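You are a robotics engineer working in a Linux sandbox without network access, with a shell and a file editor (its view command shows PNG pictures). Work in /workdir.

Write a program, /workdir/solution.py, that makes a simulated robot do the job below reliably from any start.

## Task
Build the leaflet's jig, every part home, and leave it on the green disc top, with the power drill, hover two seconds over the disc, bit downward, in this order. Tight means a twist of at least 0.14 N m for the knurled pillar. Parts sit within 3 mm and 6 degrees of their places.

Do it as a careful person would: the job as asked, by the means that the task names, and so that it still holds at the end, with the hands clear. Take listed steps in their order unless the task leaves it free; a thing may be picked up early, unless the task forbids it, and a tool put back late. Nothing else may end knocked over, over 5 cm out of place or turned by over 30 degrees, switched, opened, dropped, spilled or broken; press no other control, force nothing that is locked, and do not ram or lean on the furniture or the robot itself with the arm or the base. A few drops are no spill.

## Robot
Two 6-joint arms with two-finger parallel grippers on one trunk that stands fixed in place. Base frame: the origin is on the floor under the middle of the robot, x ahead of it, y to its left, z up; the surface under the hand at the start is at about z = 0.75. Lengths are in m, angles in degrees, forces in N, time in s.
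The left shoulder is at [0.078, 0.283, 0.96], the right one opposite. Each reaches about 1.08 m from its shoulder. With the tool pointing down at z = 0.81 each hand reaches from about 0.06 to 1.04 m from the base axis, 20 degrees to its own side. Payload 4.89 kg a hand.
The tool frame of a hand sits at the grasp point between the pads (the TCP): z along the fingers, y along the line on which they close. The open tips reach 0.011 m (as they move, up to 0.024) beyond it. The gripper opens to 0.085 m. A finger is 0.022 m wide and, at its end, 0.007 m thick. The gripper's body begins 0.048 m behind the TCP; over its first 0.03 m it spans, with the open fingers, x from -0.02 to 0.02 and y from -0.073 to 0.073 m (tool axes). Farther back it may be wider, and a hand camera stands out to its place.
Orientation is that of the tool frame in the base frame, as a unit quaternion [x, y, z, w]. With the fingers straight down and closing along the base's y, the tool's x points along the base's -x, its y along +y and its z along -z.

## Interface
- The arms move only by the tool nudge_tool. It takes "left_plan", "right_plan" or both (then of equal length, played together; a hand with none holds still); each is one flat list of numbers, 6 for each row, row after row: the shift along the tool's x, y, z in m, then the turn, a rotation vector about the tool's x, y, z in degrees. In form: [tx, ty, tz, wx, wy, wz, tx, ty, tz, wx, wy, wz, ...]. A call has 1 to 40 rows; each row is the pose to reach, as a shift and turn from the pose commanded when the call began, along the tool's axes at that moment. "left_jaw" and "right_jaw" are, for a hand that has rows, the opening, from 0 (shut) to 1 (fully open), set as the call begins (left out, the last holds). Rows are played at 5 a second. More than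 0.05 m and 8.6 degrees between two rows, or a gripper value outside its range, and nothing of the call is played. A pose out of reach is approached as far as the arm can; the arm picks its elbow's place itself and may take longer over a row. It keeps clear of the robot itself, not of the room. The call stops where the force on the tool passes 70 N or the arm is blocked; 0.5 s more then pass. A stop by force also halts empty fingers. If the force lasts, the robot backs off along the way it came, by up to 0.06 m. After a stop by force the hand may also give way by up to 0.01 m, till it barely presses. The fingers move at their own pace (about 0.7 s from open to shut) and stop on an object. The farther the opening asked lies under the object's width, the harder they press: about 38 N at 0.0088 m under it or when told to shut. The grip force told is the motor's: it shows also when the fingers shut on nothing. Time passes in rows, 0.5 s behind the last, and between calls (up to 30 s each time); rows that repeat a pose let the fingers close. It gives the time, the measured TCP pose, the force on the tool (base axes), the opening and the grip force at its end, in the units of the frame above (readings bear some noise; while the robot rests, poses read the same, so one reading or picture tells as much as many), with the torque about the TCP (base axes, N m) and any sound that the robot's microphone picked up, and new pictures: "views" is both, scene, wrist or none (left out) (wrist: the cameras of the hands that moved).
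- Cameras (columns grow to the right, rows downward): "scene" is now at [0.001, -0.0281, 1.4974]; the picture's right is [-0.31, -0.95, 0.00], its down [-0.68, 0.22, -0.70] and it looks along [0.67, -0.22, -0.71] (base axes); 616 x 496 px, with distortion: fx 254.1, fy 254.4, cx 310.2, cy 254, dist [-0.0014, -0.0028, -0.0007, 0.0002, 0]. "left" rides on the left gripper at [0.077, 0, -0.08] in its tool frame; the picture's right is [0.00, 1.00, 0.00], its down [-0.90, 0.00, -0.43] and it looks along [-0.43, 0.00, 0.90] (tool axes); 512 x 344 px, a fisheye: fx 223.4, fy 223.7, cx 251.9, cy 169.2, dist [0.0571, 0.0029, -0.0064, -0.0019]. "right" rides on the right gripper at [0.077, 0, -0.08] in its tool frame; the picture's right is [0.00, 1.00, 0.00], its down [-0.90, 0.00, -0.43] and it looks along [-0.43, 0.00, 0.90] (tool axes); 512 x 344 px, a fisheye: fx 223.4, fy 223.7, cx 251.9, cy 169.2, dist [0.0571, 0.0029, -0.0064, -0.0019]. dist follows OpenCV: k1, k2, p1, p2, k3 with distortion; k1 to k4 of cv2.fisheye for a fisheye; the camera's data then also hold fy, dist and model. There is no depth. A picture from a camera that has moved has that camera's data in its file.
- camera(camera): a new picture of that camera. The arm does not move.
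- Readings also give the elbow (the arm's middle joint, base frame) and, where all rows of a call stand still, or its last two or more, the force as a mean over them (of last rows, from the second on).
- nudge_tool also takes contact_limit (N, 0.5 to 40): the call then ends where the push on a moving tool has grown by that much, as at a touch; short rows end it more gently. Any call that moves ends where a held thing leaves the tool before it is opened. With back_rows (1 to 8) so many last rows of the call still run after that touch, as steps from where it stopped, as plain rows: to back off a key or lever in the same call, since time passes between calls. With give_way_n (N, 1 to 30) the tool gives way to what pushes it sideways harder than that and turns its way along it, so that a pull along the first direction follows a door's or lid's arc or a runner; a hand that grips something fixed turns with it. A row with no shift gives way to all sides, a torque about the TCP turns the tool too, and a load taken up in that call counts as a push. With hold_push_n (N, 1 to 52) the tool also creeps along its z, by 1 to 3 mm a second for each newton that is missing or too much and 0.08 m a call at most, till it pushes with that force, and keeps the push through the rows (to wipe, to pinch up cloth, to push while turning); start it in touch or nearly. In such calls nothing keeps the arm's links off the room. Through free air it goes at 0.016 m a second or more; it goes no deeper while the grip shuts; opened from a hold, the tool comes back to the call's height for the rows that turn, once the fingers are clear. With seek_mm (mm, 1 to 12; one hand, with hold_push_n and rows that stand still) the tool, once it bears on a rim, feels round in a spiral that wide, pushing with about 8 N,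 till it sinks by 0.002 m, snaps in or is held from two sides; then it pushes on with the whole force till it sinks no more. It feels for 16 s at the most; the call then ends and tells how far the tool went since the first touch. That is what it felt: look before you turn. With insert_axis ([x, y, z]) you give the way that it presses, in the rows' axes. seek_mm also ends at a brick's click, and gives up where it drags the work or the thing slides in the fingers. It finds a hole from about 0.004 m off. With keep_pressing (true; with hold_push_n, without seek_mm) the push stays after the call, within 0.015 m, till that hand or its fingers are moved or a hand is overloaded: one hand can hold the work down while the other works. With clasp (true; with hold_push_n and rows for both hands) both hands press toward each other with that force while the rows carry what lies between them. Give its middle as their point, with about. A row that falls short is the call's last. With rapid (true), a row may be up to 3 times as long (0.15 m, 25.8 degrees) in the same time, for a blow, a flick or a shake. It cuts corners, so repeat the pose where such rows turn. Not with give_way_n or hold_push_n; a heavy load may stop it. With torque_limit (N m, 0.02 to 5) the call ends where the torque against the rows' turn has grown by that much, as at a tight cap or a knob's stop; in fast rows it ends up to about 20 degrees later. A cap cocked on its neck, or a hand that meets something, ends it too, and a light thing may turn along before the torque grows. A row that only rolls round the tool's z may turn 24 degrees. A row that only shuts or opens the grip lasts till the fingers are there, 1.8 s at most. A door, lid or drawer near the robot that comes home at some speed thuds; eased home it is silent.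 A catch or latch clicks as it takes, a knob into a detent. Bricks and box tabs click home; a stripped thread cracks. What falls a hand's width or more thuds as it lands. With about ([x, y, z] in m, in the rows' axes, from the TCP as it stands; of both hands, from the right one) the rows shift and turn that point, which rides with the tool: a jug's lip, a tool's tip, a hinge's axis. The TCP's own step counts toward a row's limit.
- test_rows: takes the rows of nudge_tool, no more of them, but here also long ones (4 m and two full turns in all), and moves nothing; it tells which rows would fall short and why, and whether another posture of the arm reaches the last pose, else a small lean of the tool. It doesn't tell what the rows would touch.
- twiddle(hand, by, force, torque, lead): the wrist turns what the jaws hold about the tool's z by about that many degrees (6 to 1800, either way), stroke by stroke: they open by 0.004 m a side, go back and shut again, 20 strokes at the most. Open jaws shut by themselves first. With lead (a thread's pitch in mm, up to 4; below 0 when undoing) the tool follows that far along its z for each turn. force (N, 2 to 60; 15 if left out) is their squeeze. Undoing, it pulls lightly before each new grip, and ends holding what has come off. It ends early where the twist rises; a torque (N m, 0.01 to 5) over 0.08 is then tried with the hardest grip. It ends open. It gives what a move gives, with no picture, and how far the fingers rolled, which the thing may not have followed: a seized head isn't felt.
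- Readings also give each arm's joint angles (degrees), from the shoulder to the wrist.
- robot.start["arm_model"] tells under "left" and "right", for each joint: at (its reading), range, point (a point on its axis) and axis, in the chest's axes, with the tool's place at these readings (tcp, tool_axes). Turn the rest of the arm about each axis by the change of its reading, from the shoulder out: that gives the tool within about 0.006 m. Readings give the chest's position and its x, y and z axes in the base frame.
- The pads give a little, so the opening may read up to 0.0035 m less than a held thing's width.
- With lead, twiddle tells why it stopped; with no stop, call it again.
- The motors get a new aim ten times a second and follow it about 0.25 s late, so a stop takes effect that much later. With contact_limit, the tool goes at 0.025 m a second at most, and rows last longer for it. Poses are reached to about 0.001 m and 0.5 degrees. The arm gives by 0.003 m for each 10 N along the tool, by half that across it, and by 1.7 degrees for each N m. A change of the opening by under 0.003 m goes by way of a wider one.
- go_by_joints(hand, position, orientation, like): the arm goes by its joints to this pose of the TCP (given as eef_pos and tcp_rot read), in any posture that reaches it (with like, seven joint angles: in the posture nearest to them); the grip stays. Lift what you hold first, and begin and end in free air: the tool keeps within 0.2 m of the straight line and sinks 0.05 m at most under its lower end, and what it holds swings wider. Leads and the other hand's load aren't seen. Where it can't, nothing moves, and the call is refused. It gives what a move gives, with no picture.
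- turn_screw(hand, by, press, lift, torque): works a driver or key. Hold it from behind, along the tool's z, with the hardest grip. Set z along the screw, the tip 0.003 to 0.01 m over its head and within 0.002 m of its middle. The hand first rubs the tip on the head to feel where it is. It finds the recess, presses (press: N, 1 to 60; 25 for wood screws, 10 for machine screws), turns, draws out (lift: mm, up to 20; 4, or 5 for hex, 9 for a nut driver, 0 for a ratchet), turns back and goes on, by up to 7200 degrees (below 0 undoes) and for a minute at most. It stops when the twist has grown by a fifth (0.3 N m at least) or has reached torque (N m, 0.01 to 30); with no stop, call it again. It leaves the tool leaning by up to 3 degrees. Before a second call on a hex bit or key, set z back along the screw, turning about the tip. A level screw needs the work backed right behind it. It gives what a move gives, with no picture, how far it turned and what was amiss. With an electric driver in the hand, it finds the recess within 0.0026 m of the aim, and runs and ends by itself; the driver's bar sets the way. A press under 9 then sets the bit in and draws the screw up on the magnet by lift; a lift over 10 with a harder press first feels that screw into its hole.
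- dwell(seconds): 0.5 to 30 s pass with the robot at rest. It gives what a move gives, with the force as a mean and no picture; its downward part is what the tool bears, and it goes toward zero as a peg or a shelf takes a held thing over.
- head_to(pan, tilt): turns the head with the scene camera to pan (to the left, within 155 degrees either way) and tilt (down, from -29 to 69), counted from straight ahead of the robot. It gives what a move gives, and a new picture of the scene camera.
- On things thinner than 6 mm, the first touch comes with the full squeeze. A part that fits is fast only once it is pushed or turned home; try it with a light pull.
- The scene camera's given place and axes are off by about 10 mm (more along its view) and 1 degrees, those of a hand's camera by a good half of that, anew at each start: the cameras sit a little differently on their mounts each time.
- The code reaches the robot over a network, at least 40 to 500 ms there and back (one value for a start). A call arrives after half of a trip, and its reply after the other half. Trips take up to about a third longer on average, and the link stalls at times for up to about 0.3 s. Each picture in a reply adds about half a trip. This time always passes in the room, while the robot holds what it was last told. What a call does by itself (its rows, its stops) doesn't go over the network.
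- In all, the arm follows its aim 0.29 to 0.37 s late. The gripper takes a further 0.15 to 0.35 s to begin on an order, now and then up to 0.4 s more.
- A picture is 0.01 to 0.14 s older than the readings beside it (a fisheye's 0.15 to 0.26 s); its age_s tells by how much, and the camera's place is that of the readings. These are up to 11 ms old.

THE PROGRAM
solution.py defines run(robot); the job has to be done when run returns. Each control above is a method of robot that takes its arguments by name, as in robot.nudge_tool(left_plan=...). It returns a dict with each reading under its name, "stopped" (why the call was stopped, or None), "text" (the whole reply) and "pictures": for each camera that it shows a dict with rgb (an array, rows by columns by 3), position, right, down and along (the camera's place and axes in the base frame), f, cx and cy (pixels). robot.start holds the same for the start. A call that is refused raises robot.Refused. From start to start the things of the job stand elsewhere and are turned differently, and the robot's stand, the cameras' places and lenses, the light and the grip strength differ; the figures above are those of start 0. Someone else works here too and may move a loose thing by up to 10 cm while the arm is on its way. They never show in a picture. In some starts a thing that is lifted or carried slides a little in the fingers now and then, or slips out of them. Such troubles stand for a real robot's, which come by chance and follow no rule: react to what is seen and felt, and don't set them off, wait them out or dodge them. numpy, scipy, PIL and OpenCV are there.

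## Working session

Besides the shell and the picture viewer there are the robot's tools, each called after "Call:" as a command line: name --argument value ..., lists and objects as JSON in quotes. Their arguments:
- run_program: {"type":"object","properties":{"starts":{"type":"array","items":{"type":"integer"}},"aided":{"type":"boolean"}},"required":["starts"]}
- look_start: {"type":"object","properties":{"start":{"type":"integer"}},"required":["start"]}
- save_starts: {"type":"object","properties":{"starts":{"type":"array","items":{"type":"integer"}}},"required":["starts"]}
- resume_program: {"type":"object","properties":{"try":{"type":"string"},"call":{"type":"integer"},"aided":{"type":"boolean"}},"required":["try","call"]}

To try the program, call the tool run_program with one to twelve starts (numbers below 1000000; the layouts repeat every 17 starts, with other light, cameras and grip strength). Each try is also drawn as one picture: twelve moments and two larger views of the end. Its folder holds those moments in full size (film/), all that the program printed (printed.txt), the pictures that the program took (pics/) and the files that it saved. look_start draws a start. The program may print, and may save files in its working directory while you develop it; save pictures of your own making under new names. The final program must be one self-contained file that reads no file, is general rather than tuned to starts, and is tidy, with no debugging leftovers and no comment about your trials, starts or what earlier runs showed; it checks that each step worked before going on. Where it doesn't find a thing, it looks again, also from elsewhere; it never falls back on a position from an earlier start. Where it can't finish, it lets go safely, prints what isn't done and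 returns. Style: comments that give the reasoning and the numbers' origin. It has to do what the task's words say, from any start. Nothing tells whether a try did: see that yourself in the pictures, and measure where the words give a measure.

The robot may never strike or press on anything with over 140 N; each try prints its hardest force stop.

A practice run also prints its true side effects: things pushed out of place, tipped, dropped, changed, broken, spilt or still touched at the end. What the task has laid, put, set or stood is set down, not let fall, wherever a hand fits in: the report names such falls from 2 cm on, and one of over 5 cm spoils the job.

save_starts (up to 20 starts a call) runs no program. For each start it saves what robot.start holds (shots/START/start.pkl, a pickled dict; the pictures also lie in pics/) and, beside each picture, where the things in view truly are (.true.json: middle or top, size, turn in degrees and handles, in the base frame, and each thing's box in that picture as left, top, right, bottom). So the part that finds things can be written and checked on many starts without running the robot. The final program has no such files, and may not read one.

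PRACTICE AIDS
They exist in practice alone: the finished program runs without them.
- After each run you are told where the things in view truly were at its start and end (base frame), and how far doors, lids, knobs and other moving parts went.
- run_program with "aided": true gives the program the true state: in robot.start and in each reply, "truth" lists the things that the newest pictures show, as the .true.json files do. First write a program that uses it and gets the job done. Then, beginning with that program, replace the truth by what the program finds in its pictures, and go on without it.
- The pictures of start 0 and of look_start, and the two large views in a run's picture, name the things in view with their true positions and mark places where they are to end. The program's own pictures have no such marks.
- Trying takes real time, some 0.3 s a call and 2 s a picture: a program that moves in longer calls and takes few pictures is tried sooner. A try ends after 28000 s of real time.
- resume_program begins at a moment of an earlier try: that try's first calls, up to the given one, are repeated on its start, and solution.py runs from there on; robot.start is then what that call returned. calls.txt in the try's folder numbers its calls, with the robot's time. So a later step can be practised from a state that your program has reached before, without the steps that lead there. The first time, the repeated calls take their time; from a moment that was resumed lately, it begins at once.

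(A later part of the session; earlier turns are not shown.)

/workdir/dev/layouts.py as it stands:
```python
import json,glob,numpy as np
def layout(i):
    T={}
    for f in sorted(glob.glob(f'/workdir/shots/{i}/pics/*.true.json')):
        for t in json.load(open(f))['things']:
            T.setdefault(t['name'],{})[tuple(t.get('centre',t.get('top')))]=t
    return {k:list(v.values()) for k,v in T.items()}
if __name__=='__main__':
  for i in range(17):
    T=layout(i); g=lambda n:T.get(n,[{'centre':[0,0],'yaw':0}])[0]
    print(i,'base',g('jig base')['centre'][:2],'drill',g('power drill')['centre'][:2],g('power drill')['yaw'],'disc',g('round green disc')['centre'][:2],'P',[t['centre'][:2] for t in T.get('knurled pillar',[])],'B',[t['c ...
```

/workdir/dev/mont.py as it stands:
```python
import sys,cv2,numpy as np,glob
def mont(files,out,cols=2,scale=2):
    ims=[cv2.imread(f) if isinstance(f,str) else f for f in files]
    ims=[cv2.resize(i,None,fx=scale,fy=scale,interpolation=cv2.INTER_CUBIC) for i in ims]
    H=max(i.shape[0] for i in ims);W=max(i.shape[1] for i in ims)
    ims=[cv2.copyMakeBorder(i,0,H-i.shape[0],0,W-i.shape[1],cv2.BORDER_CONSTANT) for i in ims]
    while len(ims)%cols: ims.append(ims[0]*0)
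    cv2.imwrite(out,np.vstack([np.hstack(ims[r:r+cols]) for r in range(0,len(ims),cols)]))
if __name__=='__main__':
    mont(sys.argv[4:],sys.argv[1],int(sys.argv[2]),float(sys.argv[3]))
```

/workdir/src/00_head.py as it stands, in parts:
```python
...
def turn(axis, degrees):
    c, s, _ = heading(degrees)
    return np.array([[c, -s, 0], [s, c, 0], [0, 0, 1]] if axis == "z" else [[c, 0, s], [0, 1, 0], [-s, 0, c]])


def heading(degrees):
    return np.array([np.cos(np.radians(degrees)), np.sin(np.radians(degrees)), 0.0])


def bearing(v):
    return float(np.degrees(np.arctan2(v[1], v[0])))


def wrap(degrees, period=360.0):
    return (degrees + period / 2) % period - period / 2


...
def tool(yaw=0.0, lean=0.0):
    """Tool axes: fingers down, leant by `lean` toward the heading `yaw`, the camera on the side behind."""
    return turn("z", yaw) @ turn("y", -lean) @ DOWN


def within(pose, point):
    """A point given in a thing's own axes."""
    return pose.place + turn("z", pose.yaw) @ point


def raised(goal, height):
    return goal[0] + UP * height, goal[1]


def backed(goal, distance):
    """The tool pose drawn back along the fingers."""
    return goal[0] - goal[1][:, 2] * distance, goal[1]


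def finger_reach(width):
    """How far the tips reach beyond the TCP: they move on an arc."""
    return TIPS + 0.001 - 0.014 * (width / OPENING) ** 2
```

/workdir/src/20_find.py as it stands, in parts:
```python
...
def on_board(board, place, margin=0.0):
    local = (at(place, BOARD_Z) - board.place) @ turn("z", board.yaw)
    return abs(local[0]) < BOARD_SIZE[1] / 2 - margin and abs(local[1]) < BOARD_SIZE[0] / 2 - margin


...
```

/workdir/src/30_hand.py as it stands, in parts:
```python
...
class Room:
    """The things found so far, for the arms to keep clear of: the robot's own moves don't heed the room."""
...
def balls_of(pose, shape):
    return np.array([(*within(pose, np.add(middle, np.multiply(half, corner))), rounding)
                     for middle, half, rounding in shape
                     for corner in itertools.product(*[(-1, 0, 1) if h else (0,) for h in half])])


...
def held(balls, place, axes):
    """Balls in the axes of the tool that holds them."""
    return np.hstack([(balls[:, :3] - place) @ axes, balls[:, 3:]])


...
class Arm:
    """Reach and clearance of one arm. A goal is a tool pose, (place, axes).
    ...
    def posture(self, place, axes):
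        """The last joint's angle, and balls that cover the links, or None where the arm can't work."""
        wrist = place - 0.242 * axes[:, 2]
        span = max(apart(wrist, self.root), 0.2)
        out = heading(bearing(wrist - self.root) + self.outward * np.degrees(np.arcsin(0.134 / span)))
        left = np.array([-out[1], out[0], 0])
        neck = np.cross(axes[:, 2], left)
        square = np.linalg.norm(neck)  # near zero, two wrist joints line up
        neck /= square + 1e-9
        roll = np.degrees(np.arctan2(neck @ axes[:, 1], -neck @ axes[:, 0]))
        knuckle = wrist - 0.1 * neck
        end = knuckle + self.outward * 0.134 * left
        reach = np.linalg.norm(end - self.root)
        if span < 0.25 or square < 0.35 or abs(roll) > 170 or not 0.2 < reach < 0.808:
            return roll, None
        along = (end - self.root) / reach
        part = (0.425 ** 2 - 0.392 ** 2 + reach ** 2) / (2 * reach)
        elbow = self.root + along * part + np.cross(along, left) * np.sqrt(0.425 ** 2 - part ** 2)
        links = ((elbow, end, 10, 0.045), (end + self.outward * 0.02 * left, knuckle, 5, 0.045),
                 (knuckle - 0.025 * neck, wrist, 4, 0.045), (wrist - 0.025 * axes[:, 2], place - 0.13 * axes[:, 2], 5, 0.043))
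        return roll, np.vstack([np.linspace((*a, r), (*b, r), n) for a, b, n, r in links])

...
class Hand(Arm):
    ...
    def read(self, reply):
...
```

```bash
cd /workdir && sed -i 's/abs(roll) > 170 or/abs(roll) > 172 or/' src/30_hand.py && cat > src/35_drill.py <<'E'


# ---------------------------------------------------------------- ways to hold the drill

CARRY_Z = BOARD_Z + 0.018  # of the drill's foot on its way over table and board: too low for a fall to harm


def head_grip(drill, lean, flip, skew):
    """From above, over the centre of mass, so that the drill hangs upright. Leaning back gains reach.

    The TCP stays 0.008 to 0.013 over the head's axis, for the gripper's body to clear the housing.
    """
    point = DRILL_HEAD + (0.006 * lean / 45, 0, 0.008 + 0.005 * lean / 45)
    return within(drill, point), tool(drill.yaw + 180 + skew, lean) @ turn("z", flip)


def handle_grip(drill, side):
    """From the side, fingers before and behind the handle: with the bit down, the drill lies on one of them.

    The fingers point 22 degrees down, so that the camera under them clears the board.
    """
    return within(drill, DRILL_HANDLE), tool(drill.yaw - 90 * side, 68)


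def carrying(start, end, style):
    """Goals that carry the drill upright from over one pose to over another."""
    return [head_grip(Pose(at(start.place + (end.place - start.place) * t, CARRY_Z),
                           start.yaw + wrap(end.yaw - start.yaw) * t), *style) for t in np.linspace(0, 1, 4)]


def hovering(disc, height, side, yaw):
    """The tool pose that puts the bit straight down, its tip `height` over the disc's middle."""
    axes = turn("z", yaw) @ turn("y", 90)
    return disc + UP * height + axes @ (DRILL_HANDLE - DRILL_TIP), axes @ tool(-90 * side, 68)


def plan_hover(arm, drill):
    """The clearest way from the standing drill to the hover: (clearance, side, goals from the grip on)."""
    best = (-1.0, None, None)
    for side in (1, -1):
        grip = handle_grip(drill, side)
        gap = arm.gap([backed(grip, 0.07), grip], OPENING, ("drill",))
        if gap <= 0:
            continue
        load = held(balls_of(drill, DRILL_SHAPE), *grip)
        clear = (at(grip[0] + 0.06 * heading(bearing(arm.root - grip[0])), DISC_Z + 0.16), grip[1])
        for off in (0, -25, 25):  # the fingers point about along the arm
            yaw = bearing(arm.room.disc - arm.root) + off + side * 112
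            way = [raised(grip, 0.03), clear, hovering(arm.room.disc, 0.13, side, yaw), hovering(arm.room.disc, 0.05, side, yaw)]
            least = min(gap, arm.gap(way, HANDLE_DEPTH, ("drill", "board", "table"), load))
            if least > best[0] + 0.005:
                best = (least, side, way)
    return best


def plan_carry(arms, start, end):
    """An arm and a head grip that can take the drill from one pose to another, or None.

    With the camera toward the chuck the hand can lean by 30 degrees; turned round (flip), by 45.
    """
    styles = [(lean, 0, 0) for lean in range(0, 31, 5)]
    styles += [(lean, 180, skew) for skew in (0, 6, -6) for lean in (35, 40, 45)]
    for style, arm in itertools.product(styles, arms):
        grips = [head_grip(pose, *style) for pose in (start, end)]
        if all(arm.gap([raised(backed(grip, 0.03), 0.05), grip], OPENING, ("drill",)) > 0.012 for grip in grips):
            load = held(balls_of(start, DRILL_SHAPE), *grips[0])
            if arm.gap(carrying(start, end, style), HEAD_WIDTH, ("drill", "board", "table"), load) > 0.012:
                return arm, style
    return None


def plan_stand(left, right, drill, board):
    """Where on the board to stand the drill, so that the right hand has room to take it by the handle."""
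    stands = []
    for x, y, off in itertools.product((-0.045, 0.0), (-0.055, 0.0, 0.055), (0, -15, 15, -30)):
        middle = within(board, (x, y, 0))
        for side in (1, -1):
            yaw = bearing(middle - right.root) - 8 + off + 90 * side
            stand = Pose(middle - heading(yaw) * DRILL_SHAPE[0][0][0], yaw)
            grip = handle_grip(stand, side)
            gap = min(right.gap([grip], OPENING, ("drill", "board", "table")), right.room.gap(balls_of(stand, DRILL_SHAPE), ("drill", "board", "table")))
            stands.append((min(gap, 0.03) - 1e-4 * abs(wrap(yaw - drill.yaw)), gap, stand))
    for _, gap, stand in sorted(stands, key=lambda s: -s[0]):
        if gap > 0.012 and plan_hover(right, stand)[0] > 0.012 and plan_carry((left, right), drill, stand):
            return stand
    return None
E
cat > dev/plan2.py <<'E'
exec(open('/workdir/dev/data.py').read())
from layouts import layout
st=pickle.load(open('/workdir/shots/0/start.pkl','rb'))
room=Room(); La,Ra=Arm(st,'left',room),Arm(st,'right',room)
for i in range(17):
    T=layout(i); b=np.array(T['jig base'][0]['centre']); D=T['power drill'][0]
    room.disc=at(T['round green disc'][0]['centre'],DISC_Z); d=Pose(at(D['centre'],TABLE_Z),D['yaw'])
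    board=Pose(at(b+[-0.075,0,0],BOARD_Z),0)
    room.things={'board':(board,BOARD_SHAPE)}
    t0=time.time(); s=plan_stand(La,Ra,d,board)
    if s is None: print(i,'none'); continue
    a,style=plan_carry((La,Ra),d,s); h=plan_hover(Ra,s)
    print(i,(s.place-board.place)[:2].round(3),round(s.yaw),a.side,style,'hover gap %.3f side %d'%h[:2],'direct %.3f'%plan_hover(Ra,d)[0],'links %.3f'%room.gap(Ra.posture(*handle_grip(s,h[1]))[1]),[round(Ra.posture(*g)[0]) for g in h[2]],round(time.time()-t0,1))
E
python3 dev/plan2.py
```

```text
0 [-0.032  0.042] 136 left (0, 0, 0) hover gap 0.036 side 1 direct -1.000 links 0.050 [-1, -1, -90, -90] 0.5
1 [-0.033  0.041] 131 left (25, 0, 0) hover gap 0.025 side 1 direct -1.000 links 0.031 [-1, -1, -90, -90] 0.3
2 [-0.03   0.044] 144 left (30, 0, 0) hover gap 0.036 side 1 direct -1.000 links 0.051 [-8, -9, -90, -90] 0.4
3 [-0.033  0.042] 133 left (5, 0, 0) hover gap 0.036 side 1 direct -1.000 links 0.050 [-1, -1, -90, -90] 0.4
4 [-0.031  0.043] 140 right (30, 0, 0) hover gap 0.017 side 1 direct -1.000 links 0.029 [-9, -10, -90, -90] 0.4
5 [-0.031  0.044] 142 left (45, 180, 0) hover gap 0.036 side 1 direct -1.000 links 0.051 [-8, -9, -90, -90] 0.4
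6 [-0.032  0.042] 136 left (0, 0, 0) hover gap 0.028 side 1 direct -1.000 links 0.045 [-1, -1, -90, -90] 0.4
7 [-0.001 -0.037] -86 right (30, 0, 0) hover gap 0.036 side -1 direct -1.000 links 0.055 [17, 17, 90, 90] 1.4
8 [-0.034  0.041] 127 left (40, 180, 0) hover gap 0.036 side 1 direct -1.000 links 0.050 [-1, -1, -90, -90] 0.7
9 [-0.033  0.042] 133 left (25, 0, 0) hover gap 0.026 side 1 direct -1.000 links 0.037 [-1, -1, -90, -90] 0.7
10 [-0.033  0.042] 133 left (20, 0, 0) hover gap 0.036 side 1 direct -1.000 links 0.050 [-1, -1, -90, -90] 0.6
11 [-0.033  0.042] 133 left (15, 0, 0) hover gap 0.036 side 1 direct -1.000 links 0.050 [-1, -1, -90, -90] 0.8
12 [-0.033  0.042] 132 left (20, 0, 0) hover gap 0.036 side 1 direct -1.000 links 0.050 [-1, -1, -90, -90] 0.8
13 [-0.032  0.042] 135 left (20, 0, 0) hover gap 0.036 side 1 direct -1.000 links 0.050 [-1, -1, -90, -90] 0.6
14 [-0.03   0.045] 146 left (5, 0, 0) hover gap 0.017 side 1 direct -1.000 links 0.044 [-8, -9, -90, -90] 0.5
15 [-0.033  0.042] 132 left (15, 0, 0) hover gap 0.036 side 1 direct -1.000 links 0.050 [-1, -1, -90, -90] 0.5
16 [-0.032  0.042] 136 left (20, 0, 0) hover gap 0.036 side 1 direct -1.000 links 0.050 [-1, -1, -90, -90] 0.4
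```

```bash
cd /workdir && cat > src/36_jig.py <<'E'


# ---------------------------------------------------------------- ways to hold the jig's parts

STROKE = 165  # degrees a stroke: within the last joint's range, and the camera stays off the drill's side
PITCH = 0.00125  # of an M8 thread
JIG_NAMES = ("base", "bridge", "board")


def grip_height(part):
    """Of the TCP over the part's foot: the tips end 0.002 over the gripped step's lower edge."""
    return part.steps[1][0] + 0.002 + TIPS


def plate_grip(plate, pose, yaw, lean=0):
    """Across the plate's middle, the tips 0.002 over its support."""
    c, s, _ = heading(lean)
    return pose.place + UP * (0.002 - plate.thick + finger_reach(plate.width) * c + 0.011 * s), tool(yaw, lean)


def plan_plate_grip(arm, plate, pose, leans=(0,)):
    """The most upright clear grip as (turn from the plate's yaw, lean), or None."""
    for lean in leans:
        for yaw in sorted((pose.yaw, pose.yaw + 180), key=lambda y: abs(wrap(y + 20 * arm.outward))):
            grip = plate_grip(plate, pose, yaw, lean)
            if arm.gap([backed(grip, 0.04), grip, raised(grip, 0.035)], plate.width + 0.02, JIG_NAMES + ("table",)) > 0.01:
                return yaw - pose.yaw, lean
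    return None


def plan_strokes(arm, hole):
    """The clearest range for the wrist's strokes over a hole: (clearance, the yaw at which they begin)."""
    def gap(yaw):
        goals = [(hole + UP * z, tool(yaw - STROKE * t)) for z, t in ((0.06, 0), (0.03, 0), (0.03, 0.5), (0.03, 1))]
        return min(arm.gap(goals, 0.036, JIG_NAMES), 0.03)
    return max(((gap(yaw), yaw) for yaw in (30, 45, 15, 60, 0, 75, 90)), key=lambda pair: pair[0])


def hole_of(plate, pose, index):
    return within(pose, (plate.holes[index][0], 0, 0))


def plan_site(arm, base, board):
    """Where to build: where the base lies, unless the drill's bit hangs in the wrist's way there."""
    def gap(pose):
        return min(plan_strokes(arm, hole_of(BASE, pose, index))[0] for index in (0, 3))

    if gap(base) > 0.018:
        return base
    sites = [Pose(base.place + (x, y, 0), base.yaw) for x in (0, -0.012) for y in np.arange(0.015, 0.11, 0.015)]
    sites = [s for s in sites if all(on_board(board, hole_of(BASE, s, index), 0.005) for index in (0, 3))
             and arm.room.gap(balls_of(s, PLATE_SHAPE[BASE]), ("base", "board", "table")) > 0.015]
    return max([base] + sites, key=lambda s: min(gap(s), 0.025))


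def plan_handover(left, right, jig, board):
    """A pose on the board where the left hand can set the jig down and the right hand can take it, or None."""
    style = plan_plate_grip(left, BASE, jig)
    for lean, (x, y) in itertools.product((0, 10, 20), ((-0.04, -0.05), (-0.04, 0.0), (0.0, -0.05), (-0.04, 0.05))):
        place = at(within(board, (x, y, 0)), BOARD_Z + BASE.thick)
        pose = Pose(place, bearing(place - right.root) - 8)
        for end in (Pose(place, pose.yaw + half) for half in sorted((-180, 0, 180), key=lambda h: abs(pose.yaw + h - jig.yaw))):
            grip = plate_grip(BASE, end, end.yaw + style[0])
            if left.gap([raised(grip, 0.04), grip], BASE.width + 0.02, JIG_NAMES) > 0.012 and plan_plate_grip(right, BASE, end, (lean,)):
                return end
    return None
E
cat > dev/plan3.py <<'E'
exec(open('/workdir/dev/data.py').read())
from layouts import layout
st=pickle.load(open('/workdir/shots/0/start.pkl','rb'))
room=Room(); La,Ra=Arm(st,'left',room),Arm(st,'right',room)
for i in range(17):
    T=layout(i); b=np.array(T['jig base'][0]['centre']); D=T['power drill'][0]
    room.disc=at(T['round green disc'][0]['centre'],DISC_Z); d=Pose(at(D['centre'],TABLE_Z),D['yaw'])
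    board=Pose(at(b+[-0.075,0,0],BOARD_Z),0); base=Pose(at(b,0.784),-90)
    room.things={'board':(board,BOARD_SHAPE),'drill':(d,DRILL_SHAPE),'base':(base,PLATE_SHAPE[BASE]),'bridge':(Pose(at(b+[-0.083,0,0],0.782),-90),PLATE_SHAPE[BRIDGE])}
    t0=time.time(); s=plan_site(La,base,board)
    f=lambda p:[(round(g,3),y) for g,y in (plan_strokes(La,hole_of(BASE,p,k)) for k in (0,3))]
    h=plan_handover(La,Ra,s,board) if plan_plate_grip(La,BASE,s) else None
    print(i,f(base),(s.place-base.place)[:2].round(3),f(s)[1],'grip',plan_plate_grip(La,BASE,base),'br',plan_plate_grip(La,BRIDGE,Pose(at(s.place,0.811),-90)),'direct',plan_plate_grip(Ra,BASE,s,(0,10,20)),'hand',h and ((h.place-board.place)[:2].round(2).tolist(),round(h.yaw),plan_plate_grip(Ra,BASE,h,(0,10,20))),round(time.time()-t0,1))
E
python3 dev/plan3.py
```

```text
0 [(0.03, 30), (-0.024, 30)] [-0.012  0.06 ] (0.02, 0) grip (0, 0) br (0, 0) direct None hand ([-0.04, -0.05], -139, (180.0, 0)) 6.4
1 [(0.03, 30), (0.03, 30)] [0. 0.] (0.03, 30) grip (0, 0) br (0, 0) direct None hand ([-0.04, -0.05], -143, (180.0, 0)) 1.6
2 [(0.03, 30), (-0.024, 30)] [0.   0.06] (0.03, 30) grip (0, 0) br (0, 0) direct None hand ([-0.04, -0.05], -146, (180.0, 0)) 5.9
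3 [(0.03, 30), (0.016, 0)] [0.    0.015] (0.028, 0) grip (0, 0) br (0, 0) direct None hand ([-0.04, -0.05], -141, (180.0, 0)) 5.8
4 [(0.03, 30), (-0.001, 0)] [0.    0.045] (0.026, 0) grip (0, 0) br (0, 0) direct (180, 20) hand ([-0.04, -0.05], -151, (180.0, 0)) 6.2
5 [(0.03, 30), (-0.005, 30)] [0.    0.045] (0.03, 30) grip (0, 0) br (0, 0) direct None hand ([-0.04, -0.05], -148, (180.0, 0)) 5.4
6 [(0.03, 30), (0.03, 30)] [0. 0.] (0.03, 30) grip (0, 0) br (0, 0) direct None hand ([-0.04, -0.05], -139, (180.0, 0)) 1.6
7 [(0.03, 30), (0.03, 30)] [0. 0.] (0.03, 30) grip (0, 0) br (0, 0) direct None hand ([-0.04, -0.05], -143, (180.0, 0)) 1.6
8 [(0.03, 30), (-0.028, 30)] [0.   0.06] (0.026, 45) grip (0, 0) br (0, 0) direct None hand ([-0.04, -0.05], -148, (180.0, 0)) 6.1
9 [(0.03, 30), (0.03, 30)] [0. 0.] (0.03, 30) grip (0, 0) br (0, 0) direct None hand ([-0.04, -0.05], -141, (180.0, 0)) 1.6
10 [(0.03, 30), (0.03, 30)] [0. 0.] (0.03, 30) grip (0, 0) br (0, 0) direct None hand ([-0.04, -0.05], -141, (180.0, 0)) 1.6
11 [(0.03, 30), (0.03, 30)] [0. 0.] (0.03, 30) grip (0, 0) br (0, 0) direct None hand ([-0.04, -0.05], -141, (180.0, 0)) 1.6
12 [(0.03, 30), (0.03, 30)] [0. 0.] (0.03, 30) grip (0, 0) br (0, 0) direct None hand ([-0.04, -0.05], -143, (180.0, 0)) 1.5
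13 [(0.03, 30), (-0.012, 30)] [0.    0.045] (0.026, 60) grip (0, 0) br (0, 0) direct None hand ([-0.04, -0.05], -139, (180.0, 0)) 5.8
14 [(0.03, 30), (0.03, 15)] [0. 0.] (0.03, 15) grip (0, 0) br (0, 0) direct None hand ([-0.04, -0.05], -143, (180.0, 0)) 1.6
15 [(0.03, 30), (0.03, 30)] [0. 0.] (0.03, 30) grip (0, 0) br (0, 0) direct None hand ([-0.04, -0.05], -143, (180.0, 0)) 1.6
16 [(0.03, 30), (0.03, 30)] [0. 0.] (0.03, 30) grip (0, 0) br (0, 0) direct None hand ([-0.04, -0.05], -139, (180.0, 0)) 1.6
```

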